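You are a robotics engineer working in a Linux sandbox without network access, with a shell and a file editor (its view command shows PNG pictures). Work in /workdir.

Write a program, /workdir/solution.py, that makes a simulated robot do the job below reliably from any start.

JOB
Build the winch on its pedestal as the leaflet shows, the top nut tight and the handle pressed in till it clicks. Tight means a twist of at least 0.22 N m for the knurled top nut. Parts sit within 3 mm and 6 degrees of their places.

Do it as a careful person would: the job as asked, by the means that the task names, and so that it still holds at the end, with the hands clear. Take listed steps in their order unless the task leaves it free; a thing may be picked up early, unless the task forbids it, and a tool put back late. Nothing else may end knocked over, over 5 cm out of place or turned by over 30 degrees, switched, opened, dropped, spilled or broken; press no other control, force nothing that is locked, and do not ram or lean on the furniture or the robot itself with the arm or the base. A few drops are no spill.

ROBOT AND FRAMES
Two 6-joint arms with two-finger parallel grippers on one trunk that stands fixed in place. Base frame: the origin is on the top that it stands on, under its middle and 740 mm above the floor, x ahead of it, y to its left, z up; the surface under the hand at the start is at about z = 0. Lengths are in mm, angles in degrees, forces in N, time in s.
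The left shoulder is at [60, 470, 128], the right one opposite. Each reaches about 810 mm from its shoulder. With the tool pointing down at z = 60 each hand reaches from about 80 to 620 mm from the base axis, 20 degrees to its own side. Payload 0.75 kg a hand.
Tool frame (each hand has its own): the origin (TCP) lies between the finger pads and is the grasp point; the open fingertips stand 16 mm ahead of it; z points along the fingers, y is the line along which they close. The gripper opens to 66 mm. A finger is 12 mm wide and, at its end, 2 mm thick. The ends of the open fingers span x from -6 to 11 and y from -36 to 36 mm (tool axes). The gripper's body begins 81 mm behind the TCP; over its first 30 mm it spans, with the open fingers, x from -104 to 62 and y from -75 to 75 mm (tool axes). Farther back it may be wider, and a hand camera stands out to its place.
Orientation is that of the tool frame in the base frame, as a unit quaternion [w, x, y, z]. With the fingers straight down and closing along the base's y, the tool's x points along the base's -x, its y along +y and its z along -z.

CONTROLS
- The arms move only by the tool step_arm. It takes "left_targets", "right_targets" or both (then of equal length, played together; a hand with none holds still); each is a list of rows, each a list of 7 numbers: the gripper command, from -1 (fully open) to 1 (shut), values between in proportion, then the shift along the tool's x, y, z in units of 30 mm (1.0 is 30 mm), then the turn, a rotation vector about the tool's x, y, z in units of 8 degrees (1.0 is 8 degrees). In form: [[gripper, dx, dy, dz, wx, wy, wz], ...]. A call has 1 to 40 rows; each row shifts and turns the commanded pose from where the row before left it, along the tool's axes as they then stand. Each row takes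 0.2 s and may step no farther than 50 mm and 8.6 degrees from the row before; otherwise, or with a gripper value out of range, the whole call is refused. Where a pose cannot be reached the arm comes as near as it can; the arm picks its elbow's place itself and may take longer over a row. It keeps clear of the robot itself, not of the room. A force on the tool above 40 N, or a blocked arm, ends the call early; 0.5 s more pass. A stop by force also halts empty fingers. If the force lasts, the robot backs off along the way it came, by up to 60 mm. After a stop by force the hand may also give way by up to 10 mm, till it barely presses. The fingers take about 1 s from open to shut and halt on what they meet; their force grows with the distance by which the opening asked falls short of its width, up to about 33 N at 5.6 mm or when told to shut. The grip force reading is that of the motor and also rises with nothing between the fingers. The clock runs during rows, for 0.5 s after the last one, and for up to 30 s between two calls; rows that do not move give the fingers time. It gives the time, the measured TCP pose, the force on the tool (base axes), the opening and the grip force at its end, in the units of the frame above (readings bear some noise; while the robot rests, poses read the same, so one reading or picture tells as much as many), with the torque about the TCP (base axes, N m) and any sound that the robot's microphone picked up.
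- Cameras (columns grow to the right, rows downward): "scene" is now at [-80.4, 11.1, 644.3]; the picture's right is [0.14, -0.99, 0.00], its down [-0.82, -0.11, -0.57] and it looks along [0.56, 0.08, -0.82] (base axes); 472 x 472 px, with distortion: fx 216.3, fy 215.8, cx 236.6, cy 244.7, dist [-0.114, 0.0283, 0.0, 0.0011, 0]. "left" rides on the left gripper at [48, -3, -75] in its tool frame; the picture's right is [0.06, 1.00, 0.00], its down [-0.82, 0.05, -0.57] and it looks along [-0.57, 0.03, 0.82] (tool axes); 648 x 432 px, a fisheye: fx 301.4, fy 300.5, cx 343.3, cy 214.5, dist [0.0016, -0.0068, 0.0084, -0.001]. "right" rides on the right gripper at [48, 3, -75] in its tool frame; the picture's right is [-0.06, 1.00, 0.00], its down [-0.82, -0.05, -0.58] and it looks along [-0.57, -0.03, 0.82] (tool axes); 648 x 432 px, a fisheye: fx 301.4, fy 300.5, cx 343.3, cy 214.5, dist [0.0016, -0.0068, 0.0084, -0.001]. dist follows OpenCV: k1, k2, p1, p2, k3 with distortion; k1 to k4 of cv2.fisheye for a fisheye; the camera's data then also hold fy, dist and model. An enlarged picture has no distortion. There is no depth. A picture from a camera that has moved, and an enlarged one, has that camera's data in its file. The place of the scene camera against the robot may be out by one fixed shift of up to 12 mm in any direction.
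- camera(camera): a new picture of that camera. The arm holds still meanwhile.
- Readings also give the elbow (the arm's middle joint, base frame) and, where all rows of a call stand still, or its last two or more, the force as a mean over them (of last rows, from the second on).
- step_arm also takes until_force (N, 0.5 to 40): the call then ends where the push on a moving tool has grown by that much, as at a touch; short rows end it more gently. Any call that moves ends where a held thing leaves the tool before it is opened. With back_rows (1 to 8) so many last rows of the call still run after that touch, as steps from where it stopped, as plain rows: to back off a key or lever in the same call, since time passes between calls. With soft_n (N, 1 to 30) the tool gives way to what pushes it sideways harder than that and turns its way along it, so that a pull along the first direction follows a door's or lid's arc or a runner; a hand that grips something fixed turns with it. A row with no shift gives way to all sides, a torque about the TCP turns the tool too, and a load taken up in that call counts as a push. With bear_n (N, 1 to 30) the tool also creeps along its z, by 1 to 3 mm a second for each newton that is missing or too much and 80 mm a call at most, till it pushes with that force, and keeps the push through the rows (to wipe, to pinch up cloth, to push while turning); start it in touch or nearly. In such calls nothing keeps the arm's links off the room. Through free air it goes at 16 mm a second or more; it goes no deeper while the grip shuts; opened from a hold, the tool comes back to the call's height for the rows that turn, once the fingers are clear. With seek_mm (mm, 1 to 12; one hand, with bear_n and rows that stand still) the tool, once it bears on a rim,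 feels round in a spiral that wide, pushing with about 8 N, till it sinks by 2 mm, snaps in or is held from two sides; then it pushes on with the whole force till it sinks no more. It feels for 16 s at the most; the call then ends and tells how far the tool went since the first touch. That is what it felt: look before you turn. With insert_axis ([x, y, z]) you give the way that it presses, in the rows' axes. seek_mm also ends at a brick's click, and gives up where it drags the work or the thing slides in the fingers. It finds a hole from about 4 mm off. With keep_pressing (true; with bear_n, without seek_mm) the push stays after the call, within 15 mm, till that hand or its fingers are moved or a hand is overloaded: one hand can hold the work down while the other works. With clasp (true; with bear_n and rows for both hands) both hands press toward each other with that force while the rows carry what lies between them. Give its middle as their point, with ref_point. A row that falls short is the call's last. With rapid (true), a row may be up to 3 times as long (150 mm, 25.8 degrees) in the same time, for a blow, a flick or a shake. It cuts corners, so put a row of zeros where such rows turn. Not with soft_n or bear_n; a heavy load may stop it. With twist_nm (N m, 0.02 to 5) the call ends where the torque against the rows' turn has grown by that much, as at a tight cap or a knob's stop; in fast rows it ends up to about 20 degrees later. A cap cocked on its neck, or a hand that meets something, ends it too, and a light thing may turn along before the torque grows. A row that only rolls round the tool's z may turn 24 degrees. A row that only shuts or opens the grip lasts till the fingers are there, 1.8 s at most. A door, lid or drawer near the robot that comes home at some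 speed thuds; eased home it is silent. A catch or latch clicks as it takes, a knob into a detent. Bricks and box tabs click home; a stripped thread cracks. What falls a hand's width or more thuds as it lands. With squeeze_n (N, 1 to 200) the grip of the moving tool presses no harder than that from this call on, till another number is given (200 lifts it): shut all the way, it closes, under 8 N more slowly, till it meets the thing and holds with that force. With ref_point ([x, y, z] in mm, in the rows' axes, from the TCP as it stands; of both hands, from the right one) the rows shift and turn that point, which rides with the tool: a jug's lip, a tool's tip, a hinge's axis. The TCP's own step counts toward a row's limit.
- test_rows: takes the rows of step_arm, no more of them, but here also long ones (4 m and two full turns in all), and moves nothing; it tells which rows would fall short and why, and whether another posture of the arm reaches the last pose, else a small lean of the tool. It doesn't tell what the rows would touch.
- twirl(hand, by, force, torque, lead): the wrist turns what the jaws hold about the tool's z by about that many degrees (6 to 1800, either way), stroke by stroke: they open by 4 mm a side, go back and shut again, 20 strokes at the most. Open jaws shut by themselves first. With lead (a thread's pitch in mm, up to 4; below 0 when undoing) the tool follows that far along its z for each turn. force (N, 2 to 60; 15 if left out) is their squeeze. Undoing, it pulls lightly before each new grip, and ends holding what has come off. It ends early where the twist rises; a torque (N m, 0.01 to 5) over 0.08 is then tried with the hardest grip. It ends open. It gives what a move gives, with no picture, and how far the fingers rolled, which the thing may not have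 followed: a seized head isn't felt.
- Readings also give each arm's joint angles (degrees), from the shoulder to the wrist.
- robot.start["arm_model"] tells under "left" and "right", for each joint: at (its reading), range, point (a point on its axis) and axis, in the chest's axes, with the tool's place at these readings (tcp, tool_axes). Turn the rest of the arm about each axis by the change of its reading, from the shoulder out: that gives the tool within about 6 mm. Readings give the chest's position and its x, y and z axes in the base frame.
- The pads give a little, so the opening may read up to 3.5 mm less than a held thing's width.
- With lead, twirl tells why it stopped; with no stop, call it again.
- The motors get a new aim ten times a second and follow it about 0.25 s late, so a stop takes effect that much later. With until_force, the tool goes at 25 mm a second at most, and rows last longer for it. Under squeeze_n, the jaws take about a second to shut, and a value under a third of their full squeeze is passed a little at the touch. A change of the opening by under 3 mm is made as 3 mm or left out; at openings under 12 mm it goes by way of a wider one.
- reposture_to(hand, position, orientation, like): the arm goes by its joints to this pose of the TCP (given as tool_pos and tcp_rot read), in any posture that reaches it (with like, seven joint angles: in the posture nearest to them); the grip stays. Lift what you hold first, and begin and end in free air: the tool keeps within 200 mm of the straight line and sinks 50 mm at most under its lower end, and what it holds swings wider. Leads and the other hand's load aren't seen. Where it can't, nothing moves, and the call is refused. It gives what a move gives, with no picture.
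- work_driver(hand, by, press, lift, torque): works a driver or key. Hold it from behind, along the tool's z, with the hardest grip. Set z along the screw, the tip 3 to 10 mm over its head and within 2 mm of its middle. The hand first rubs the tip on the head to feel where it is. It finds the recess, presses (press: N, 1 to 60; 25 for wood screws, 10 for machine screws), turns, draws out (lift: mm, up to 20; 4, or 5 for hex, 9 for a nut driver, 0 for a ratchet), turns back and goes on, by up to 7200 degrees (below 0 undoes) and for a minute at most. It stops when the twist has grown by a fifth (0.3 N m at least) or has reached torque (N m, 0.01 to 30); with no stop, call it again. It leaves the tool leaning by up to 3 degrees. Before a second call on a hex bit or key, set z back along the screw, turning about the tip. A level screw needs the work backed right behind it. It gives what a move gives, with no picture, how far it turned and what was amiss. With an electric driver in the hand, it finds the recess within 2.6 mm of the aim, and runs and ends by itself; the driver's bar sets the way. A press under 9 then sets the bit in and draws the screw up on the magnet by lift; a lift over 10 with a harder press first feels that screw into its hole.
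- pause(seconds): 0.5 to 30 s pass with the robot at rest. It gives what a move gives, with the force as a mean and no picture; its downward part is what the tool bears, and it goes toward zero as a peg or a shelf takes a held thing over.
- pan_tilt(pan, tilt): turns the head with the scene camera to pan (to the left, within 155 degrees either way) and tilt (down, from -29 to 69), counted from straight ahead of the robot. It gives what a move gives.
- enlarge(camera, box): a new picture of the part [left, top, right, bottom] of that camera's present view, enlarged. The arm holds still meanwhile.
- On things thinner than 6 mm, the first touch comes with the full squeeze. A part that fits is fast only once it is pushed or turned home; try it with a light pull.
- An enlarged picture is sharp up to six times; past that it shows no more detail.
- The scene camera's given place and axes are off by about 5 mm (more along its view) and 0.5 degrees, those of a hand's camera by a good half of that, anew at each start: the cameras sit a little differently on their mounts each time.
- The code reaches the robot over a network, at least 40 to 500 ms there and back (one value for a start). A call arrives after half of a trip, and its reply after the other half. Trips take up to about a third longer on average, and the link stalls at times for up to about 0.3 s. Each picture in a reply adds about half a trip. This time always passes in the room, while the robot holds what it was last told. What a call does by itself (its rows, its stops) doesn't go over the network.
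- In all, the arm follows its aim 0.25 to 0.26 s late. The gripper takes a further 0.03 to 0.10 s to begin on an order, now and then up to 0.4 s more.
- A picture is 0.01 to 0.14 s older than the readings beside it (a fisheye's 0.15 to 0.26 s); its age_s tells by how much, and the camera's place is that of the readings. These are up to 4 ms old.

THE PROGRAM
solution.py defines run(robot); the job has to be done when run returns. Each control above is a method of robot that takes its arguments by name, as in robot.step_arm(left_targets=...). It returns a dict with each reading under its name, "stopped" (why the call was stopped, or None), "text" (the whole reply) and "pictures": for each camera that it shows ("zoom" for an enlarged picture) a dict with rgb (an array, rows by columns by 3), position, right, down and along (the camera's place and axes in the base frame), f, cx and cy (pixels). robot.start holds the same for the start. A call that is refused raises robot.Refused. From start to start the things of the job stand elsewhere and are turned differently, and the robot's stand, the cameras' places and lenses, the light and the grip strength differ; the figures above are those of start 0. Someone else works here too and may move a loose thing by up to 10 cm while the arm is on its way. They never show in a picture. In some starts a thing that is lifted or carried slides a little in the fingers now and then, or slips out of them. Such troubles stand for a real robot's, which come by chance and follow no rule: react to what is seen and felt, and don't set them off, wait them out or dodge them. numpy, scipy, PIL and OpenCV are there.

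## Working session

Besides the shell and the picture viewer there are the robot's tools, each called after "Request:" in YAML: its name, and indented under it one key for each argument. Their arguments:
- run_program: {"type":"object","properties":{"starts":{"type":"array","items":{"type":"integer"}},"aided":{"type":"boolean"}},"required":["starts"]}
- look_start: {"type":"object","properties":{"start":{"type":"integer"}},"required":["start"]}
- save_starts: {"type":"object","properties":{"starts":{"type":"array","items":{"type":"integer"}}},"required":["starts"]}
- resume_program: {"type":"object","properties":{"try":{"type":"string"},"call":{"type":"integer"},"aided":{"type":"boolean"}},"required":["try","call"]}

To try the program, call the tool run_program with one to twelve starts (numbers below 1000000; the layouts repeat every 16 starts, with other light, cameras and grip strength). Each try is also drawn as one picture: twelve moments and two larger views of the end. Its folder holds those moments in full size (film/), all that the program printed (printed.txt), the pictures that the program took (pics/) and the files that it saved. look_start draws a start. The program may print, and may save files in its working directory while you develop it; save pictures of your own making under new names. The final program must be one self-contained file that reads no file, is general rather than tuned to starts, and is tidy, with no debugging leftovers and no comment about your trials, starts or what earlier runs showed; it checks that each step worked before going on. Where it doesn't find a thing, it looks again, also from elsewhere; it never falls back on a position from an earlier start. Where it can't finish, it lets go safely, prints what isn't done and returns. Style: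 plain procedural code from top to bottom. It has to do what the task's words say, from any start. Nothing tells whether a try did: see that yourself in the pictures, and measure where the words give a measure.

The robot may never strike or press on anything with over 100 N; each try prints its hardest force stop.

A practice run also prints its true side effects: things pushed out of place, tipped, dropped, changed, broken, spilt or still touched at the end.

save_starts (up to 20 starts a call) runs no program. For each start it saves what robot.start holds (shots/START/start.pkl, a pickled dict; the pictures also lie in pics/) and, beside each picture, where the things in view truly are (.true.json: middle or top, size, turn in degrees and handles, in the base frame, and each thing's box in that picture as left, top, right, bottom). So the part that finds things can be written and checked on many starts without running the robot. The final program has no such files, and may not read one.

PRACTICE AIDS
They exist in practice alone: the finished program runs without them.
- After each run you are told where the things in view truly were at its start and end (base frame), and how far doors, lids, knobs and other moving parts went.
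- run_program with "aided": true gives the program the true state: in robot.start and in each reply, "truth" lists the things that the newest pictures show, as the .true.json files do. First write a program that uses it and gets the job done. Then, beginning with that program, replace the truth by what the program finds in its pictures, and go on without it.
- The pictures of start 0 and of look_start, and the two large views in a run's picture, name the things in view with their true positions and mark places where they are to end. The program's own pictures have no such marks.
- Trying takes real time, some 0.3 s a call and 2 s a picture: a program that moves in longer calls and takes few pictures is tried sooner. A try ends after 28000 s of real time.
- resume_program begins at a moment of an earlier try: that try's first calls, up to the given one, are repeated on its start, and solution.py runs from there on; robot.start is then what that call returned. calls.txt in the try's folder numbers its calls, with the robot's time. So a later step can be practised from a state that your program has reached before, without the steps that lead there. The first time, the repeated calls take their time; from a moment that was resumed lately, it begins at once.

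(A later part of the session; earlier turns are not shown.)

```bash
cd /workdir && ls && wc -l src/*.py && cat src/00_head.py src/10_geometry.py src/20_arm.py
```

```text
build.py
dev
pics
runs
shots
solution.py
src
start0
t
v
   156 src/00_head.py
    69 src/10_geometry.py
   207 src/20_arm.py
   172 src/30_paths.py
   215 src/40_vision.py
   162 src/50_calibrate.py
    39 src/55_pedestal.py
   232 src/60_parts.py
   258 src/65_survey.py
   237 src/70_plan.py
   417 src/80_handle.py
    79 src/90_run.py
  2243 total
"""Builds the self-tailing winch on its pedestal, part by part as the leaflet shows."""
import itertools
import re

import cv2
import numpy as np
from numpy.linalg import inv, norm
from scipy.optimize import least_squares
from scipy.spatial.distance import cdist
from scipy.spatial.transform import Rotation
from debug import *  #D

# ---------------------------------------------------------------- the robot
HANDS = ('left', 'right')
OTHER = {'left': 'right', 'right': 'left'}
SHOULDER = {'left': np.array([60., 470, 128]), 'right': np.array([60., -470, 128])}
TURN_SIGN = {'left': -1, 'right': 1}
UPPER_ARM, FOREARM, HAND_LENGTH = (60, 0, 300), 300, 200
JOINT_RANGE = np.array([[-60, -100, 16, -150, 14, -174], [150, 68, 176, 150, 125, 174]])
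PARK_POSTURE = np.array([5., -35, 108, 0, 100, 0])
MAST = [[-45, 0, 0, 0, 0, 65, 700], [0, 0, 0, 0, 0, 58, 40]]
HEAD_POSES = ((0, 58), (15, 52), (-15, 52))
JOINT_SETS = np.array(list(itertools.product((0, 1), repeat=6)))[1:]
FREE_AIR = 28
ESCAPE_STEPS = np.array([12 * np.array(step) / norm(step) for step in itertools.product((-1, 0, 1), (-1, 0, 1), (0, 1))
                         if any(step)])
# The joints give under weight: the links' weights (kg), each joint's softness, and its play, unloaded and per degree of sag.
LINK_WEIGHTS = (0.24, 0.3, 0.67)
SOFTNESS = np.array([0, 0.137, 0.0865, 0.42, 0.324, 0])
PLAY = np.array([[0.26, 0.06, 0.27, 0.13, 0.12, 0.22], [0, 0.47, 0.3, 0.05, 0, 0]])
JITTER = np.array([0.08, 0.1, 0.12, 0.12, 0.15, 0.15])
# How far the six joint readings, the shoulder's place and the camera's seat may be out.
ERROR_SPREAD = np.array([3.] * 6 + [12, 12, 5] + [5] * 3 + [1.2] * 3)
MAP_SCALE, VIEW_REACH = 1.5, 330
WORK_AREA = [(-50, -570, 0), (780, -570, 0), (780, 700, 0), (-50, 700, 0)]
LOOKOUTS = np.array([(x, y) for y, xs in zip((470, 200, -70, -340), [(140, 350, 560), (560, 350, 140)] * 2) for x in xs])
FAINTEST_EDGE = 0.004
SEARCH_PATTERN = [(0, 0)] * 2 + [(r * np.cos(a), r * np.sin(a)) for r, n in ((1.3, 6), (2.6, 10))
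                                 for a in np.arange(n) * 2 * np.pi / n]

# The gripping face of a finger (x, z in the hand's frame), whose end is at z = 16.
PAD = np.array([(-1.9, 16), (8.1, 16), (13, 0), (-7.6, 0)])

# ---------------------------------------------------------------- the pedestal, from the foot of its post
POST_TOP, BOSS_TOP, POCKET_TOP = 183.1, 37.3, 38
BOSSES = ((0, 35), (0, -35))
BASE_POCKETS = ((29.9, 22.1, 141), (-29.9, -22.1, -39))
DRUM_POCKETS = ((0, 26, 180), (0, -26, 0))
# The room (radius, top) that the finished winch takes up.
WINCH = ((60, 62), (42, 158), (25, 190))

# ---------------------------------------------------------------- the parts, each from the middle of its foot
# section: the cut (radius, height) through a round part, over its top from the inside to the outside.
# width: across the fingers.  bite: how far the fingers reach down over the top.  leans: of the hand, camera side up.
# turns: the hand's headings against the part.  alike: the turn after which the part looks the same (0: any).
SMALL_LEANS = (35, 40, 30, -30, -40)
ALL_LEANS = (0, 10, -10, 20, -20, 30, -30, 40, -40, 45, -45, 50, -50, 60, -60, 70, -70)
RING_LEANS = (40, 25, 10, 0, -15, -30, -40)
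KINDS = {
    'pedestal': dict(section=[(0, 120), (8.39, 120), (8.39, 181.6), (9.65, POST_TOP), (13.73, POST_TOP), (14.95, 181.6),
                              (14.95, 50), (18, 50), (18, 25), (61.9, 25), (61.9, 20)], alike=180),
    'pin': dict(section=[(0, 30), (3, 30), (4, 29), (4, 1)], width=8, bite=10, leans=SMALL_LEANS),
    'gear': dict(section=[(4.25, 0), (4.25, 12), (16, 12), (16, 0)], width=31.5, bite=8, leans=SMALL_LEANS,
                 turns=(11.25,), alike=22.5),
    'pawl': dict(section=[(0, 14), (8.5, 14), (8.5, 0)], width=17, bite=6.5, leans=SMALL_LEANS, turns=(90, -90), alike=360),
    'washer': dict(section=[(15.25, 1), (15.25, 4), (16.25, 5), (24.45, 5), (24.95, 4.5), (24.95, 0.5)], width=50, bite=7,
                   leans=(45,) + RING_LEANS),
    'cage': dict(section=[(15.35, 1), (15.35, 23), (16.35, 24), (20.5, 24), (21, 23.5), (21, 0.5)], width=42, bite=13,
                 leans=(45,) + RING_LEANS),
    'spacer': dict(section=[(15.3, 1), (15.3, 9), (16.3, 10), (19.95, 10), (20.45, 9.5), (20.45, 0.5)], width=41, bite=7,
                   leans=(45,) + RING_LEANS),
    'drum': dict(section=[(21.3, 31), (21.3, 89), (22.3, 90), (39, 90), (39, 86), (31, 83), (28, 79), (28, 48), (30, 45),
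                          (57, 33.5), (59.9, 29.5), (59.9, 0)], width=56, bite=30, leans=(-80,),
                 turns=range(0, 180, 15), alike=180, over='cage', weight=0.5),
    'deep jaw': dict(section=[(15.3, 22), (15.3, 33), (16.3, 34), (21, 34), (22, 33), (22, 24), (42, 19), (42, 0)],
                     width=44, bite=7.5, leans=RING_LEANS),
    'ring': dict(section=[(22.3, 1), (22.3, 8), (23.3, 9), (26.95, 9), (27.45, 8.5), (27.45, 0.5)], width=55, bite=6.5,
                 leans=RING_LEANS),
    'flat jaw': dict(section=[(15.3, 1), (15.3, 14), (16.3, 15), (21, 15), (22, 14), (22, 6.3), (42, 4.5), (42, 1)],
                     width=44, bite=6.5, leans=RING_LEANS),
    'feeder': dict(section=[(15.25, 1), (15.25, 8), (16.25, 9), (22.45, 9), (22.95, 8.5), (22.95, 0.5)], width=46, bite=6.5,
                   leans=RING_LEANS, turns=(0, 25, -25, 50, -50, 180, 155, -155, 130, -130), alike=360),
    'nut': dict(section=[(15.3, 1), (15.3, 11), (16.3, 12), (24.45, 12), (25, 11.5), (25, 0.5)], width=50.5, bite=8,
                leans=(0, -8, -15, 15, -25, 25, -40)),
    'spindle': dict(section=[(0, 104), (8.6, 104), (8.6, 121), (9.6, 122), (11.95, 122), (12.45, 121.5), (12.45, 100),
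                             (8, 100), (8, 1)], width=25, bite=13, leans=(-20, -40, 0, 20, 40, 45, -50), over='nut',
                    weight=0.2),
    'handle': dict(section=[(0, 30), (12, 30), (16, 26), (16, 14), (8.3, 14), (8.3, 1), (7, -0.4)], width=19.5, bite=15,
                   leans=(0, -12, 15, -25, 30, -40, 45, -55, 60), turns=(0, 180), alike=360, over='spindle', weight=0.3),
    'knob': dict(section=[(0, 122), (9, 122), (16, 116), (13.3, 106), (15.5, 79), (14, 43)]),
}
EITHER_WAY_UP = ('pin', 'gear', 'pawl', 'washer', 'cage', 'spacer', 'ring', 'nut')
# The handle's bar from the head to the knob (x, half width, underside, top), and where along it its weight lies.
BAR = np.array([(13, 11, 16, 28), (178, 8.5, 29, 41)])
KNOB, BALANCE, BAR_THICKNESS = 192, 128, 13
PAWL_TOP = [(-8, 1.55), (-6, 3.63), (-2.85, 3.63), (7.25, 1.47)]
PAWL_SIDE = [(-8.5, 1.7), (-6.2, 4), (-2.8, 4), (8.5, 1.6)]
POCKET_RIMS = ([(-10, 2.5), (-6.7, 5.5), (-2.6, 5.5), (10, 2.9)], [(-11.2, 3), (-7.2, 6.7), (-2.5, 6.7), (11.2, 3.8)])

# ---------------------------------------------------------------- how things look
# A colour is its tones less those of the mat round about, and how much they vary.
COLOURS = {
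    'steel': ((0.2, 0.29, 0.02), (0.35, 0.11, 0.09)), 'white': ((0.3, 0.28, 0.02), (0.2, 0.1, 0.07)),
    'black': ((-0.2, 0.27, 0), (0.22, 0.1, 0.07)), 'brass': ((0, 0.5, 0.34), (0.35, 0.15, 0.12)),
    'yellow': ((0.1, 0.33, 0.39), (0.25, 0.13, 0.13)), 'blue': ((0, -0.04, -0.24), (0.3, 0.15, 0.1)),
    'red': ((-0.1, 1, 0.03), (0.4, 0.3, 0.15)), 'wood': ((0.2, 0.38, 0.17), (0.25, 0.1, 0.07)),
    'not mat': ((0, 0, 0), (0.4, 0.1, 0.1)),
}
# The colour of a part, and rings (radius, height) on which it shows from above.
PAINT = {
    'drum': ('steel', (31, 90), (52, 36)), 'deep jaw': ('black', (36, 21), (19, 34)), 'flat jaw': ('black', (36, 5), (19, 15)),
    'cage': ('black', (18, 24)), 'ring': ('yellow', (25, 9)), 'nut': ('brass', (20, 12)), 'gear': ('brass', (9, 12)),
    'washer': ('white', (20, 5)), 'spacer': ('blue', (18, 10)), 'feeder': ('steel', (19, 9)), 'pin': ('steel', (2, 30)),
    'pawl': ('steel',), 'spindle': ('steel',),
}
# The holders and the leaflet as obstacles (see block), and how parts rest in the rack (y, z, roll).
FURNITURE = {
    'rack': [[0, -46, 0, 27, 69, 0, 19], [0, -152, 0, 27, 39, 0, 6], [0, -146, 0, 27, 3, 0, 12], [0, -169, 0, 27, 3, 0, 12],
             [0, 0, 0, 0, 0, 16, 40]],
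    'stand': [[0, 0, 0, 0, 0, 21, 22], [0, 0, 0, 23, 23, 0, 4], [0, 85, 0, 12, 70, 0, 5], [0, 158, 0, 12, 9, 0, 34]],
    'leaflet': [[100 + z / 4, 0, 0, 100 - z / 4, 210, 0, z + 15] for z in range(0, 265, 20)],
}
IN_RACK = {'washer': [(-159, 12, 0), (-141, 11.5, -18), (-177, 11.5, 18)], 'spindle': [(0, 4, 0)]}
BIGGEST_FIRST = (['leaflet'], ['rack'], ['drum'], ['handle'], ['stand'], ['spindle', 'deep jaw', 'flat jaw'],
                 ['cage', 'ring', 'nut', 'gear', 'washer', 'spacer', 'feeder'], ['pawl', 'pin'])

# ---------------------------------------------------------------- the leaflet's steps
# The part, what carries it, its seat there (x, y, z, turn), and the heights over the seat at which it is clear of
# the work, at which its close fit begins, and at which it may be let go.
DROPS = (2, 10, 20, 35, 50)
STEPS = [dict(zip(('kind', 'on', 'seat', 'clear', 'entry', 'release'), row)) for row in [
    *[('pin', 'pedestal', (x, y, 25, 0), 12.3, 12.3, (1,)) for x, y in BOSSES],
    *[('gear', 'pedestal', (x, y, BOSS_TOP, 0), 17.7, 17.7, (1,)) for x, y in BOSSES],
    *[('pawl', 'pedestal', (x, y, POCKET_TOP - 5, turn), 5, 5, (1,)) for x, y, turn in BASE_POCKETS],
    *[(kind, 'pedestal', (0, 0, z, 0), POST_TOP - z, POST_TOP - z, DROPS)
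      for kind, z in (('washer', 52), ('cage', 57), ('spacer', 81), ('cage', 91))],
    ('drum', 'pedestal', (0, 0, 27, 90), 156, 58, (1,)),
    *[('pawl', 'drum', (x, y, 94, turn), 5, 5, (1,)) for x, y, turn in DRUM_POCKETS],
    ('deep jaw', 'pedestal', (0, 0, 117, 0), 66, 45, DROPS[:2]),
    ('ring', 'pedestal', (0, 0, 141, 0), 42, 10, (2, 5)),
    ('flat jaw', 'pedestal', (0, 0, 151, 0), 32, 32, (1,)),
    ('feeder', 'pedestal', (0, 0, 166, 180), 17, 17, (1,)),
    ('nut', 'pedestal', (0, 0, 181, 0), 2, 2, (0,)),
    ('spindle', 'pedestal', (0, 0, 84, 0), 99, 99, (1,)),
    ('handle', 'pedestal', (0, 0, 192, -90), 14, 14, (2,)),
]]

THREAD_LEAD, NUT_TIGHT, NUT_TWIST = 2, 175, 0.35

ARM, JOB = {}, {}


class Trouble(Exception):
    """A step did not work."""


# ---------------------------------------------------------------- geometry
# Poses are 4 x 4 matrices (or stacks of them), lengths mm, angles degrees.

def about(axis, degrees):
    """The turn about the x, y or z axis (0, 1, 2)."""
    a = np.radians(degrees)
    i, j = (axis + 1) % 3, (axis + 2) % 3
    m = np.zeros(np.shape(a) + (4, 4))
    m[..., axis, axis] = m[..., 3, 3] = 1
    m[..., i, i] = m[..., j, j] = np.cos(a)
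    m[..., j, i], m[..., i, j] = np.sin(a), -np.sin(a)
    return m


def shift(x, y, z):
    m = np.tile(np.eye(4), np.broadcast(x, y, z).shape + (1, 1))
    m[..., 0, 3], m[..., 1, 3], m[..., 2, 3] = x, y, z
    return m


def pose(six):
    """The pose of a shift and a rotation vector."""
    m = np.eye(4)
    m[:3, 3] = six[:3]
    m[:3, :3] = cv2.Rodrigues(np.radians(np.asarray(six[3:], float)))[0]
    return m


def six_of(m):
    return np.r_[m[:3, 3], Rotation.from_matrix(m[:3, :3]).as_rotvec(degrees=True)]


def carry(m, points):
    """Points taken through a pose."""
    points = np.asarray(points, float)
    moved = points @ np.swapaxes(m[..., :3, :3], -1, -2)
    return moved + (m[..., :3, 3] if points.ndim == 1 else m[..., None, :3, 3])


def nudged(m, six, point=(0, 0, 0)):
    """A pose shifted, and turned about a point of its own, along the outer axes."""
    centre = carry(m, point)
    return shift(*centre) @ pose(six) @ shift(*-centre) @ m


def gap(a, b, point=(0, 0, 0)):
    """The nudge that takes pose a to pose b."""
    return np.r_[carry(b, point) - carry(a, point), six_of(b @ inv(a))[3:]]


def wrap(degrees):
    return (degrees + 180) % 360 - 180


def heading(v):
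    return np.degrees(np.arctan2(v[..., 1], v[..., 0]))


def lean_of(m):
    """How far a pose's z axis is from upright."""
    return np.degrees(np.arccos(np.clip(m[..., 2, 2], -1, 1)))


def slopes(function, x, step=0.01):
    """A function's value and its derivatives."""
    value = function(x)
    return value, np.stack([(function(x + d) - value) / step for d in step * np.eye(len(x))], -1)


# ---------------------------------------------------------------- the arms' kinematics

def chain(h, q):
    """The elbow, wrist and tool frames at joint angles q."""
    q = np.asarray(q, float)
    s = TURN_SIGN[h]
    elbow = shift(*SHOULDER[h]) @ about(2, s * q[..., 0]) @ about(1, q[..., 1]) @ shift(*UPPER_ARM)
    wrist = elbow @ about(1, q[..., 2]) @ shift(0, 0, FOREARM)
    tool = wrist @ about(2, s * q[..., 3]) @ about(1, q[..., 4]) @ about(2, s * q[..., 5])
    return elbow, wrist, tool @ shift(0, 0, HAND_LENGTH)


def solve_chain(h, tool):
    """The joint angles of a tool frame; not-a-number beyond the reach."""
    s = TURN_SIGN[h]
    w = tool[..., :3, 3] - HAND_LENGTH * tool[..., :3, 2] - SHOULDER[h]
    upper, offset = norm(UPPER_ARM), np.degrees(np.arctan2(UPPER_ARM[0], UPPER_ARM[2]))
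    d = norm(w, axis=-1)
    with np.errstate(invalid='ignore'):
        at_shoulder = np.degrees(np.arccos((upper ** 2 + d ** 2 - FOREARM ** 2) / (2 * upper * d)))
        at_elbow = np.degrees(np.arccos((upper ** 2 + FOREARM ** 2 - d ** 2) / (2 * upper * FOREARM)))
    lift = np.degrees(np.arccos(w[..., 2] / d)) - at_shoulder - offset
    bend = 180 - at_elbow + offset
    m = about(1, -lift - bend) @ about(2, -heading(w)) @ tool
    return np.stack([s * heading(w), lift, bend, s * heading(m[..., :2, 2]), lean_of(m),
                     s * heading(m[..., 2, :2] * [-1, 1])], -1)


def camera_pose(h, q, errors=None):
    """Where a hand's camera truly is at the joint readings q."""
    e = ARM[h]['errors'] if errors is None else errors
    return shift(*e[6:9]) @ chain(h, q + e[:6])[2] @ ARM[h]['mount'] @ pose(e[9:])


def hand_pose(h, q=None):
    """Where the fingers truly are, now or at the joint readings q."""
    return camera_pose(h, ARM[h]['q'] if q is None else q) @ inv(ARM[h]['eye'])


def joints_for(h, hand):
    """The joint readings at which the fingers truly are at this pose."""
    e = ARM[h]['errors']
    tool = shift(*-e[6:9]) @ hand @ ARM[h]['eye'] @ inv(ARM[h]['mount'] @ pose(e[9:]))
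    return solve_chain(h, tool) - e[:6]


def joint_room(q):
    """The degrees left to the nearest joint limit, or till the wrist is over the shoulder; below zero out of reach."""
    lift, bend = np.radians(q[..., 1]), np.radians(q[..., 2])
    outward = UPPER_ARM[0] * np.cos(lift) + UPPER_ARM[2] * np.sin(lift) + FOREARM * np.sin(lift + bend)
    room = np.minimum(q - JOINT_RANGE[0], JOINT_RANGE[1] - q).min(-1)
    return np.nan_to_num(np.minimum(room, (outward - 70) / 4), nan=-90)


def droop(h, q):
    """How far each joint's command lies from its reading at rest, and the friction's play about that."""
    elbow, wrist, tool = chain(h, q + np.eye(7, 6, -1))
    heights = [elbow[:, 2, 3], wrist[:, 2, 3], carry(tool, (-15, 0, -105))[:, 2], carry(tool, (3, 0, 15))[:, 2]]
    energy = np.r_[LINK_WEIGHTS, ARM[h]['weight']] @ heights
    sag = SOFTNESS * (energy[1:] - energy[0])
    return sag, PLAY[0] + PLAY[1] * abs(sag)


# ---------------------------------------------------------------- moving

def take_readings(reply):
    JOB['clicked'] |= bool(re.search('heard:.*(click|snap)', reply['text']))
    for h, arm in ARM.items():
        tool = shift(*reply[h + '_tool_pos'])
        tool[:3, :3] = Rotation.from_quat(np.roll(reply[h + '_tcp_rot'], -1)).as_matrix()
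        arm['q'] = solve_chain(h, tool)
        if joint_room(arm['q']) < -20:
            arm['q'] = np.delete(reply[h + '_joint angles'], 2)
        arm['tool'] = tool
        arm['width'], arm['force'] = reply[h + '_grip_width'], np.array(reply[h + '_force'])
        arm['reply'] = reply  #D


def play(h, aims, **options):
    """Commands a list of joint angles, one a row. Returns why the arm stopped, or None."""
    arm = ARM[h]
    for first in range(0, len(aims), 40):
        part = [arm['aim']] + list(aims[first:first + 40])
        tools = chain(h, part)[2]
        steps = [six_of(inv(a) @ b) / [30, 30, 30, 8, 8, 8] for a, b in zip(tools, tools[1:])]
        rows = [[arm['grip']] + np.where(abs(step) < 1e-9, 0, step).tolist() for step in steps]
        reply = JOB['robot'].step_arm(**{h + '_targets': rows}, **options)
        arm['aim'] = part[-1]
        take_readings(reply)
        note_call(h, reply)  #D
        stopped = reply['stopped'] or ('out of reach' if 'out of reach' in reply['text'] else None)
        if stopped:
            arm['aim'], arm['adrift'] = arm['q'] + droop(h, arm['q'])[0], True
        if arm['thing'] and ('left the tool' in reply['text'] or arm['width'] < 3):
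            kind = arm['thing']['kind']
            part_with(h, pose_of(arm['thing']), 'lost')
            raise Trouble('the %s slipped out' % kind)
        if stopped:
            return stopped
    return None


def spaced(h, way, pace=1.0):
    """Rows along a way of joint angles, each within what a row may step."""
    way = np.array(way)
    fine = np.vstack([way[:1]] + [np.linspace(a, b, 13)[1:] for a, b in zip(way, way[1:])])
    tools = chain(h, fine)[2]
    far = norm(np.diff(tools[:, :3, 3], axis=0), axis=1)
    turned = np.degrees(norm(np.diff(tools[:, :3, :3], axis=0), axis=(1, 2))) / np.sqrt(2)
    cost = np.max([far / 42, turned / 7.5, abs(np.diff(fine, axis=0)).max(1) / 12], 0) / pace
    total = np.r_[0, np.cumsum(cost + 1e-9)]
    marks = np.linspace(0, total[-1], int(total[-1]) + 2)[1:]
    return list(np.stack([np.interp(marks, total, column) for column in fine.T], 1))


def follow(h, way, pace=1.0, wait=2, **options):
    """Leads the joints' readings along a way, allowing for sag and friction. At the end each joint is aimed at the
    middle of its play, where it does not creep."""
    arm = ARM[h]
    bias = np.clip(arm['bias'], -1, 1)
    aims, last = [arm['aim']], arm['q']
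    for q in way:
        sag, slack = droop(h, q)
        aims.append(q + sag + bias + slack * np.clip((q - last) / 0.3, -1, 1))
        last = q
    stopped = play(h, spaced(h, aims, pace) + aims[-1:] * wait + [last + sag + bias], **options)
    lag = aims[-1] - arm['q'] - sag
    arm['bias'] = bias / 2 if stopped else np.clip(bias, lag - slack, lag + slack)
    return stopped


def line(h, start, goal):
    """The joint readings along a straight move of the hand."""
    change = gap(start, goal)
    count = 1 + int(max(norm(change[:3]) / 12, norm(change[3:]) / 5))
    return joints_for(h, np.array([nudged(start, change * k / count) for k in range(1, count + 1)]))


def glide(h, goal, pace=0.5, wait=2):
    way = line(h, hand_pose(h), goal)
    if joint_room(way).min() < -3:
        raise Trouble('the %s arm cannot reach' % h)
    return follow(h, way, pace, wait)


def withdraw(h, goal):
    """Draws the hand back toward a pose, as far as the arm reaches."""
    way = line(h, hand_pose(h), goal)
    way = way[:np.r_[joint_room(way) < -3, True].argmax()]
    if len(way):
        follow(h, way, 0.3)


def creep(h, goal, point, tolerance):
    """One small correction toward a hand pose. Friction and the motors' jitter make every joint that moves
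    miss a little, so only those move that are worth it; the others are aimed at the middle of their play."""
    arm = ARM[h]
    q = arm['q']
    sag, slack = droop(h, q)
    miss, effect = slopes(lambda x: gap(goal, hand_pose(h, x), point) / tolerance, q)
    best = None
    for moving in JOINT_SETS:
        part = effect * moving
        change = -np.linalg.solve(part.T @ part + 0.3 * np.eye(6), part.T @ miss)
        cost = norm(miss + effect @ change) ** 2 + norm(part * JITTER) ** 2
        if best is None or cost < best[0]:
            best = cost, change
    rest = q + best[1] + sag + arm['bias']
    aim = rest + slack * np.sign(best[1].round(4))
    stopped = play(h, spaced(h, [arm['aim'], aim], 0.25) + [aim] * 2 + [rest])
    lag, moved = aim - arm['q'] - sag, arm['q'] - q
    bias = np.where(abs(moved) > 0.08, 0.5 * (arm['bias'] + lag - slack * np.sign(moved)), arm['bias'])
    arm['bias'] = np.clip(bias, lag - slack, lag + slack)
    note_creep(h, best[1], moved, arm['bias'])  #D
    return stopped


def settle(h, goal, point=(0, 0, 0), across=0.5, up=1.0, turn=0.8, tries=12):
    """Brings a point of the hand to its place at this pose. Tells whether it got within the tolerances."""
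    tolerance = np.array([across, across, up, turn, turn, turn])
    for attempt in range(tries + 1):
        miss = gap(goal, hand_pose(h), point) / tolerance
        note_settle(h, attempt, miss * tolerance)  #D
        if max(norm(miss[:2]), abs(miss[2:]).max()) < 1 + 0.6 * attempt / tries:
            return True
        if attempt == tries or creep(h, goal, point, tolerance):
            return False


def set_fingers(h, width):
    """Opens the fingers to a width; at 0 they shut on what is between them."""
    arm = ARM[h]
    grip = float(np.clip(1 - width / 33, -1, 1))
    if grip != arm['grip']:
        arm['grip'] = grip
        play(h, [arm['aim']] * 2)


def reposture(h, q):
    """Goes by the robot's own joint move, after which the commanded pose is known exactly."""
    tool = chain(h, q)[2]
    take_readings(JOB['robot'].reposture_to(
        hand=h, position=tool[:3, 3].tolist(), like=np.insert(q, 2, 0).tolist(),
        orientation=np.roll(Rotation.from_matrix(tool[:3, :3]).as_quat(), 1).tolist()))
    ARM[h].update(aim=np.array(q, float), adrift=False)
```

```bash
cd /workdir && cat src/30_paths.py src/40_vision.py
```

```text
# ---------------------------------------------------------------- keeping clear
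# An obstacle is an upright rounded block: x, y, turn, half length, half width, rounding, top.

def block(x, y, radius, top, turn=0, length=0, width=0):
    return [x, y, turn, length, width, radius, top]


def hand_balls(width):
    """Balls (x, y, z, radius) that stand for a gripper with its fingers this far apart."""
    balls = []
    for z in (16, 10, 3, -5, -14, -24, -34, -45):
        k = (16 - z) / 61
        for x in np.linspace(-4 - 22 * k, 9 + 20 * k, 3 + int(4 * k)):
            balls += [(x, s * (width / 2 + t), z, 0) for s in (-1, 1) for t in (0, 2.5 + 21.5 * k)]
    balls += [(x, s * (width / 2 + t), -58, 0) for x in (-19, 0, 19) for s in (-1, 1) for t in (0, 12, 24)]
    balls += [(x, y, z, 0) for x, z in ((19, -70), (0, -70), (-19, -70), (30, -94), (-30, -94))
              for y in np.linspace(-75, 75, 13)]
    balls += [(x, y, z, 0) for x, z in ((-87, -90), (-95, -93), (-104, -113), (-68, -130), (-70, -97), (-50, -100))
              for y in (-22, -7, 7, 22)]
    balls += [(x, y, z, 0) for x, z in ((54, -70), (63, -83), (50, -93), (41, -80)) for y in (-11, 0, 11)]
    balls += [(0, y, -115, 33) for y in (-15, 15)] + [(0, 0, z, 36) for z in (-145, -175, -200, -225)]
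    return np.array(balls, float)


def distances(balls, obstacles):
    """How far each ball is from the nearest obstacle."""
    o = np.array(obstacles, float).reshape(-1, 7)
    flat = balls.reshape(-1, 4)
    near = flat[:, 2] - flat[:, 3]
    for x, y, turn, length, width, radius, top in o:
        size = np.hypot(length, width) + radius + 80
        k = np.flatnonzero((abs(flat[:, 0] - x) < size) & (abs(flat[:, 1] - y) < size) & (flat[:, 2] < top + 80))
        local = abs((flat[k, :2] - (x, y)) @ about(2, turn)[:2, :2])
        side = norm(np.maximum(local - (length, width), 0), axis=1) - radius
        above = flat[k, 2] - top
        apart = np.where((side > 0) & (above > 0), np.hypot(side, above), np.maximum(side, above))
        near[k] = np.minimum(near[k], apart - flat[k, 3])
    return near.reshape(balls.shape[:-1])


def arm_balls(h, q, width, load=None):
    """The balls of a hand, of what it holds and of its forearm, at a stack of joint readings."""
    own = hand_balls(width) if load is None else np.vstack([hand_balls(width), load])
    elbow, wrist, _ = chain(h, q + ARM[h]['errors'][:6])
    forearm = np.stack([elbow[:, :3, 3] * k + wrist[:, :3, 3] * (1 - k) for k in np.linspace(0.15, 1, 6)], 1)
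    centres = np.concatenate([carry(hand_pose(h, q), own[:, :3]), forearm + ARM[h]['errors'][6:9]], 1)
    radii = np.broadcast_to(np.r_[own[:, 3], [42] * 6], centres.shape[:2])
    return np.dstack([centres, radii])


def present_balls(h):
    return arm_balls(h, ARM[h]['q'][None], ARM[h]['width'], ARM[h]['load'])[0]


def clearance(h, q, width, obstacles, load=None, tips=0, theirs=None):
    """The least distance of an arm from the obstacles, the top and the other arm, for a stack of joint readings.
    The fingers' ends count as so much (tips) farther off; theirs are the other arm's balls, if not its present ones."""
    q = np.atleast_2d(q)
    clear = np.full(len(q), -99.0)
    ok = joint_room(q) > -10
    if ok.any():
        balls = arm_balls(h, q[ok], width, load)
        apart = distances(balls, obstacles)
        own = hand_balls(width)
        apart[:, :len(own)] += tips * np.clip((own[:, 2] + 20) / 30, 0, 1)
        clear[ok] = apart.min(1)
    theirs = present_balls(OTHER[h]) if theirs is None else theirs
    if ok.any() and len(theirs):
        theirs = np.vstack([theirs[theirs[:, 3] > 0], theirs[::3]])
        mine = np.concatenate([balls[:, ::3], balls[:, -12:]], 1)
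        between = cdist(mine[..., :3].reshape(-1, 3), theirs[:, :3]) - theirs[:, 3] - mine[..., 3].reshape(-1, 1)
        clear[ok] = np.minimum(clear[ok], between.reshape(len(mine), -1).min(1) - 20)
    return clear


def risen(h, q, height):
    """A way straight up by this height, drawn in toward the shoulder where the arm's reach ends."""
    start = hand_pose(h, q)
    inward = SHOULDER[h][:2] - start[:2, 3]
    way, drawn = [], 0
    for up in np.arange(20, height + 10, 20):
        pulls = drawn + np.arange(0, 45, 4.0)
        x, y = np.outer(inward / norm(inward), pulls)
        options = joints_for(h, shift(x, y, up) @ start)
        good = (joint_room(options) > min(1, joint_room(q) - 1)) & (abs(options - q).max(1) < 90)
        if not good.any():
            break
        q, drawn = options[good.argmax()], pulls[good.argmax()]
        way.append(q)
    return way


def escape(h, q, obstacles):
    """A way from the joint readings q out into free air, each step toward the most room."""
    arm = ARM[h]
    way, clear = [q], clearance(h, q, arm['width'], obstacles, arm['load'])[0]
    while clear < FREE_AIR + 4 and len(way) < 20:
        options = joints_for(h, shift(*ESCAPE_STEPS.T) @ hand_pose(h, way[-1]))
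        good = (joint_room(options) > min(1, joint_room(q) - 1)) & (abs(options - way[-1]).max(1) < 25)
        clears = np.where(good, clearance(h, options, arm['width'], obstacles, arm['load']), -99)
        best = (clears + 0.25 * ESCAPE_STEPS[:, 2]).argmax()
        if clears[best] < clear - 0.5:
            break
        way.append(options[best])
        clear = clears[best]
    return way


def through(knots):
    return [q for a, b in zip(knots, knots[1:]) for q in np.linspace(a, b, 3 + int(abs(b - a).max() / 2.5))[1:]]


def detour(h, ends, clear_of, wanted):
    """The shortest way between two postures that keeps a wanted clearance, by way of a posture round about each:
    for choice one straight above it. None if there is none."""
    random, knots, costs = np.random.default_rng(0), [], []
    for q in ends:
        above = np.array([q] + risen(h, q, 320)[1::2])
        around = above[random.integers(len(above), size=70)] + random.normal(size=(70, 6)) * np.linspace(3, 35, 70)[:, None]
        options = np.vstack([above, np.clip(around, JOINT_RANGE[0] + 5, JOINT_RANGE[1] - 5)])
        good = (clear_of(options) >= wanted) & (joint_room(options) > min(1, joint_room(q) - 1))
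        knots.append(options[good])
        costs.append((norm(options - q, axis=1) + 50 * (np.arange(len(options)) >= len(above)))[good])
    cost = costs[0][:, None] + cdist(*knots) + costs[1]
    for attempt in range(120 if cost.size else 0):
        i, j = np.unravel_index(cost.argmin(), cost.shape)
        if np.isinf(cost[i, j]):
            break
        stops = [ends[0], knots[0][i], knots[1][j], ends[1]]
        for leg, blocked in ((0, np.s_[i]), (2, np.s_[:, j]), (1, np.s_[i, j])):
            if clear_of(through(stops[leg:leg + 2])).min() < wanted:
                cost[blocked] = np.inf
                break
        else:
            return through(stops)
    return None


def route(h, goal, obstacles):
    """A clear way to the joint readings goal: straight, or else out into free air, round about and in again."""
    arm = ARM[h]

    def clear_of(way):
        return clearance(h, np.array(way), arm['width'], obstacles, arm['load'])
    way = through([arm['q'], goal])
    hands = hand_pose(h, np.array(way))[:, :3, 3]
    wanted = [clear_of(q) - 2 + 0.25 * norm(hands - hand_pose(h, q)[:3, 3], axis=1) for q in (arm['q'], goal)]
    if (clear_of(way) > np.minimum(FREE_AIR, np.min(wanted, 0))).all():
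        return way
    out, back = escape(h, arm['q'], obstacles), escape(h, goal, obstacles)
    for wanted in (FREE_AIR, 14):
        way = detour(h, (out[-1], back[-1]), clear_of, min(wanted, clear_of([out[-1], back[-1]]).min() - 2))
        if way:
            return out[1:] + way + back[-2::-1]
    raise Trouble('no clear way for the %s arm' % h)


def travel(h, goal):
    """Takes an arm through free air to the joint readings goal."""
    arm = ARM[h]
    if arm['adrift']:
        reposture(h, arm['aim'])
    stopped = follow(h, route(h, goal, all_obstacles()), 0.7 if arm['load'] is not None else 1.0, 3)
    if stopped:
        raise Trouble('the %s arm was stopped on its way: %s' % (h, stopped))


def park(h):
    if abs(ARM[h]['q'] - PARK_POSTURE).max() > 5:
        travel(h, PARK_POSTURE)


# ---------------------------------------------------------------- cameras

def given_pose(picture):
    m = shift(*picture['position'])
    u, _, v = np.linalg.svd(np.array([picture['right'], picture['down'], picture['along']], float).T)
    m[:3, :3] = u @ v
    return m


def project(picture, points):
    """The pixels of points given in the camera's own frame."""
    x, y, z = points[..., 0], points[..., 1], points[..., 2]
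    k = picture.get('dist')
    if picture.get('model') == 'fisheye':
        r = np.hypot(x, y) + 1e-9
        angle = np.arctan2(r, z)
        scale = angle * np.polyval([k[3], k[2], k[1], k[0], 1], angle ** 2) / r
        u, v = x * scale, y * scale
    else:
        u, v = x / np.maximum(z, 1e-3), y / np.maximum(z, 1e-3)
        if k is not None:
            r2 = np.minimum(u * u + v * v, 4)
            scale = np.polyval([k[4], k[1], k[0], 1], r2)
            u, v = (u * scale + 2 * k[2] * u * v + k[3] * (r2 + 2 * u * u),
                    v * scale + 2 * k[3] * u * v + k[2] * (r2 + 2 * v * v))
    return np.stack([picture['f'] * u + picture['cx'], picture.get('fy', picture['f']) * v + picture['cy']], -1)


def pixels(picture, points):
    """The pixels of points of the room."""
    return project(picture, carry(inv(picture['pose']), points))


def snap(camera, points=None, margin=10):
    """A new picture; with points (in the camera's own frame), an enlarged one that takes them in."""
    if points is None:
        reply = JOB['robot'].camera(camera=camera)
    else:
        whole = JOB['lens'][camera]
        size = np.array(whole['rgb'].shape[1::-1])
        spots = np.clip(project(whole, np.asarray(points, float)), 0, size)
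        half = np.clip(np.ptp(spots, axis=0).max() / 2 + margin, 40, size.min() / 2)
        middle = np.clip((spots.min(0) + spots.max(0)) / 2, half, size - half)
        reply = JOB['robot'].enlarge(camera=camera, box=[int(v) for v in np.r_[middle - half, middle + half]])
    picture = dict(next(iter(reply['pictures'].values())), camera=camera)
    if camera in ARM:
        picture.update(q=ARM[camera]['q'], width=ARM[camera]['width'], pose=camera_pose(camera, ARM[camera]['q']))
    else:
        picture['pose'] = given_pose(picture)
    note_picture(picture, reply)  #D
    return picture


def sample(image, spots):
    spots = spots.astype(np.float32)
    return cv2.remap(image, spots[..., 0], spots[..., 1], cv2.INTER_LINEAR, borderMode=cv2.BORDER_REPLICATE)


def tones(picture):
    """Log brightness and two colour differences, in which an edge is as strong in shade as in light."""
    if 'tones' not in picture:
        level = np.log(cv2.GaussianBlur(picture['rgb'].astype(np.float32), (0, 0), 1.0) + 4) / 2
        picture['tones'] = np.dstack([level.mean(2), 1.5 * (level[..., 0] - level[..., 1]), level[..., 1] - level[..., 2]])
    return picture['tones']


def grain(picture):
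    """How strong an edge the picture's grain alone may make at each pixel."""
    if 'grain' not in picture:
        rough = np.uint8(np.minimum(4000 * norm(cv2.Laplacian(tones(picture), -1), axis=2), 255))
        picture['grain'] = np.float32(cv2.medianBlur(rough, 31) * 1.15 / 4000)
    return picture['grain']


# ---------------------------------------------------------------- fitting a thing's edges to pictures
# Edges are rows of a point and the direction of the edge there, in the thing's own frame.

def circle(radius, z, centre=(0, 0), count=40):
    a = (np.arange(count) + 0.5) * 2 * np.pi / count
    return np.c_[centre[0] + radius * np.cos(a), centre[1] + radius * np.sin(a), np.full(count, z),
                 -np.sin(a), np.cos(a), np.zeros(count)]


def segment(a, b, count=8):
    a, b = np.array(a, float), np.array(b, float)
    return np.c_[a + (np.arange(count)[:, None] + 0.5) / count * (b - a), np.tile((b - a) / norm(b - a), (count, 1))]


def polygon(corners, z, spacing=1.5):
    corners = np.c_[corners, np.full(len(corners), z)]
    return np.vstack([segment(a, b, 1 + int(norm(b - a) / spacing)) for a, b in zip(corners, np.roll(corners, -1, 0))])


def flanks(low, high, eye, count=10):
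    """The two outlines, seen from the eye, of an upright cylinder or cone between two circles (radius, height)."""
    (r0, z0), (r1, z1) = low, high
    at_eye = r0 + (r1 - r0) * (eye[2] - z0) / (z1 - z0)
    spread = np.degrees(np.arccos(np.clip(at_eye / (norm(eye[:2]) + 1e-9), -1, 1)))
    ways = [about(2, heading(eye) + s * spread)[:2, 0] for s in (-1, 1)]
    return np.vstack([segment([*r0 * way, z0], [*r1 * way, z1], count) for way in ways])


def behind(points, eye, radius, low, high, centre=(0, 0)):
    """Which points an upright cylinder hides from the eye."""
    ray, start = eye - points[:, :3], points[:, :2] - centre
    a, b = (ray[:, :2] ** 2).sum(1) + 1e-9, (start * ray[:, :2]).sum(1)
    square = b * b - a * ((start ** 2).sum(1) - radius ** 2)
    root = np.sqrt(np.maximum(square, 0))
    levels = np.sort((np.array([low, high]) - points[:, 2:3]) / (ray[:, 2:] + 1e-9), axis=1)
    enter = np.maximum(np.maximum((-b - root) / a, levels[:, 0]), 0)
    return (square > 0) & (np.minimum(np.minimum((root - b) / a, levels[:, 1]), 1) > enter)


def edge_pixels(picture, seen, edges):
    """Where edges lie in a picture, and their normals; seen is the thing's pose in the camera's frame."""
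    spots = project(picture, carry(seen, edges[:, :3]))
    along = project(picture, carry(seen, edges[:, :3] + 0.1 * edges[:, 3:6])) - spots
    along /= norm(along, axis=1, keepdims=True) + 1e-12
    return spots, along[:, ::-1] * [-1, 1]


def uncovered(picture, spots, border=4):
    """Which pixels lie in the picture and are not behind the camera's own fingers."""
    height, width = picture['rgb'].shape[:2]
    inside = ((spots > border) & (spots < (width - border - 1, height - border - 1))).all(-1)
    if 'fingers' not in picture:
        picture['fingers'] = finger_mask(picture)
    return inside & (picture['fingers'][np.clip(spots[..., 1], 0, height - 1).astype(int),
                                        np.clip(spots[..., 0], 0, width - 1).astype(int)] == 0)


def nearest_edges(picture, spots, normals, reach):
    """How far along each normal the likeliest edge of the picture lies, and its strength."""
    steps = np.arange(-reach - 2, reach + 3.0)
    across = spots[:, None] + steps[:, None] * normals[:, None]
    strip = sum(sample(tones(picture), across + k * normals[:, None, ::-1] * [-1, 1]) for k in (-2, 0, 2)) / 3
    slope = norm(strip[:, 2:] - strip[:, :-2], axis=2) / 2
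    peaks = (slope[:, 1:-1] >= slope[:, 2:]) & (slope[:, 1:-1] > slope[:, :-2])
    score = peaks * np.sqrt(slope[:, 1:-1]) * np.exp(-(steps[2:-2] / reach) ** 2)
    rows, best = np.arange(len(spots)), score.argmax(1) + 1
    before, top, after = slope[rows, best - 1], slope[rows, best], slope[rows, best + 1]
    offset = steps[best + 1] + np.clip(0.5 * (before - after) / (before - 2 * top + after - 1e-12), -0.5, 0.5)
    return offset, top * (score.max(1) > 0)


def fit_edges(pictures, edges_from, seen_in, x, spread, reaches=(10, 6, 4, 3), prior=None):
    """Fits the numbers x so that a thing's edges lie on those of the pictures. seen_in(x, picture) is the thing's
    pose in the camera's frame, edges_from(eye, picture) its visible edges, spread how far x may be from the prior.
    Returns x, the share of the visible edges that were met, their number, and what the pictures tell about x."""
    x = np.array(x, float)
    prior = x.copy() if prior is None else prior
    stiffness = np.diag(1 / np.asarray(spread, float) ** 2)
    for reach in reaches:
        misses, effects, firm, count = [np.zeros(0)], [np.zeros((0, len(x)))], [np.zeros(0, bool)], 0
        for picture in pictures:
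            seen = seen_in(x, picture)
            edges = edges_from(inv(seen)[:3, 3], picture)
            spots, normals = edge_pixels(picture, seen, edges)
            keep = uncovered(picture, spots)
            if not keep.any():
                continue
            edges, spots, normals = edges[keep], spots[keep], normals[keep]
            offset, strength = nearest_edges(picture, spots, normals, reach)
            effect = slopes(lambda y: (project(picture, carry(seen_in(y, picture), edges[:, :3])) * normals).sum(1), x)[1]
            misses.append(-offset[strength > FAINTEST_EDGE])
            effects.append(effect[strength > FAINTEST_EDGE])
            firm.append((strength > sample(grain(picture), spots[None])[0])[strength > FAINTEST_EDGE])
            count += len(edges)
        miss, effect, change = np.concatenate(misses), np.vstack(effects), np.zeros(len(x))
        for scale in np.linspace(reach / 2, reach / 5, 8):
            weight = 1 / (1 + ((miss + effect @ change) / scale) ** 2) ** 2
            told = effect.T @ (effect * weight[:, None])
            change = -np.linalg.solve(told + stiffness, effect.T @ (weight * miss) + stiffness @ (x - prior))
        x += change
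    DBG['firm'] = ((abs(miss + effect @ change) < 1.2) & np.concatenate(firm)).sum() / max(count, 1)  #D
    return x, (abs(miss + effect @ change) < 1.2).sum() / max(count, 1), count, told


def ridges_of(picture, shrink):
    """How much each pixel of a shrunken picture stands out as an edge, for eight directions."""
    if shrink not in picture:
        small = cv2.resize(tones(picture), None, fx=1 / shrink, fy=1 / shrink, interpolation=cv2.INTER_AREA)
        small = cv2.GaussianBlur(small, (0, 0), 1.0)
        free = uncovered(picture, (np.dstack(np.meshgrid(*map(np.arange, small.shape[1::-1]))) + 0.5) * shrink)
        gx, gy = cv2.Sobel(small, -1, 1, 0) / 8, cv2.Sobel(small, -1, 0, 1) / 8
        picture[shrink] = []
        for a in np.arange(8) * np.pi / 8:
            ridge = norm(gx * np.float32(np.cos(a)) + gy * np.float32(np.sin(a)), axis=2)
            ridge /= ridge + 0.02
            picture[shrink].append(np.pad((ridge - cv2.GaussianBlur(ridge, (0, 0), 6)) * free, 70))
    return picture[shrink]


def match_map(picture, seen, edges, reach):
    """How well a thing's edges, at this pose in the camera's frame, match a picture when they are slid by up to reach
    pixels: a square map of the slides, and how many pixels its cells are wide."""
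    shrink = round(max(1.0, reach / 30), 1)
    ridges, r = ridges_of(picture, shrink), int(reach / shrink) + 1
    spots, normals = edge_pixels(picture, seen, edges)
    match = np.zeros((2 * r + 1, 2 * r + 1), np.float32)
    corners = np.round((spots + 0.5) / shrink - 0.5).astype(int) + 70 - r
    for (u, v), k in zip(corners, np.round(heading(normals) / 22.5).astype(int) % 8):
        if 0 <= u < ridges[k].shape[1] - 2 * r and 0 <= v < ridges[k].shape[0] - 2 * r:
            match += ridges[k][v:v + 2 * r + 1, u:u + 2 * r + 1]
    return match / max(len(edges), 1), shrink


def slide_to_match(picture, guesses, edges, reach):
    """Of some guesses at a thing's pose in the camera's frame, the one that matches the picture best when it is
    slid by up to reach pixels. Returns its index and the slide."""
    maps, shrinks = zip(*[match_map(picture, seen, edges, reach) for seen in guesses])
    index, v, u = np.unravel_index(np.argmax(maps), np.shape(maps))
    return index, (np.array([u, v]) - len(maps[0]) // 2) * shrinks[0]
```

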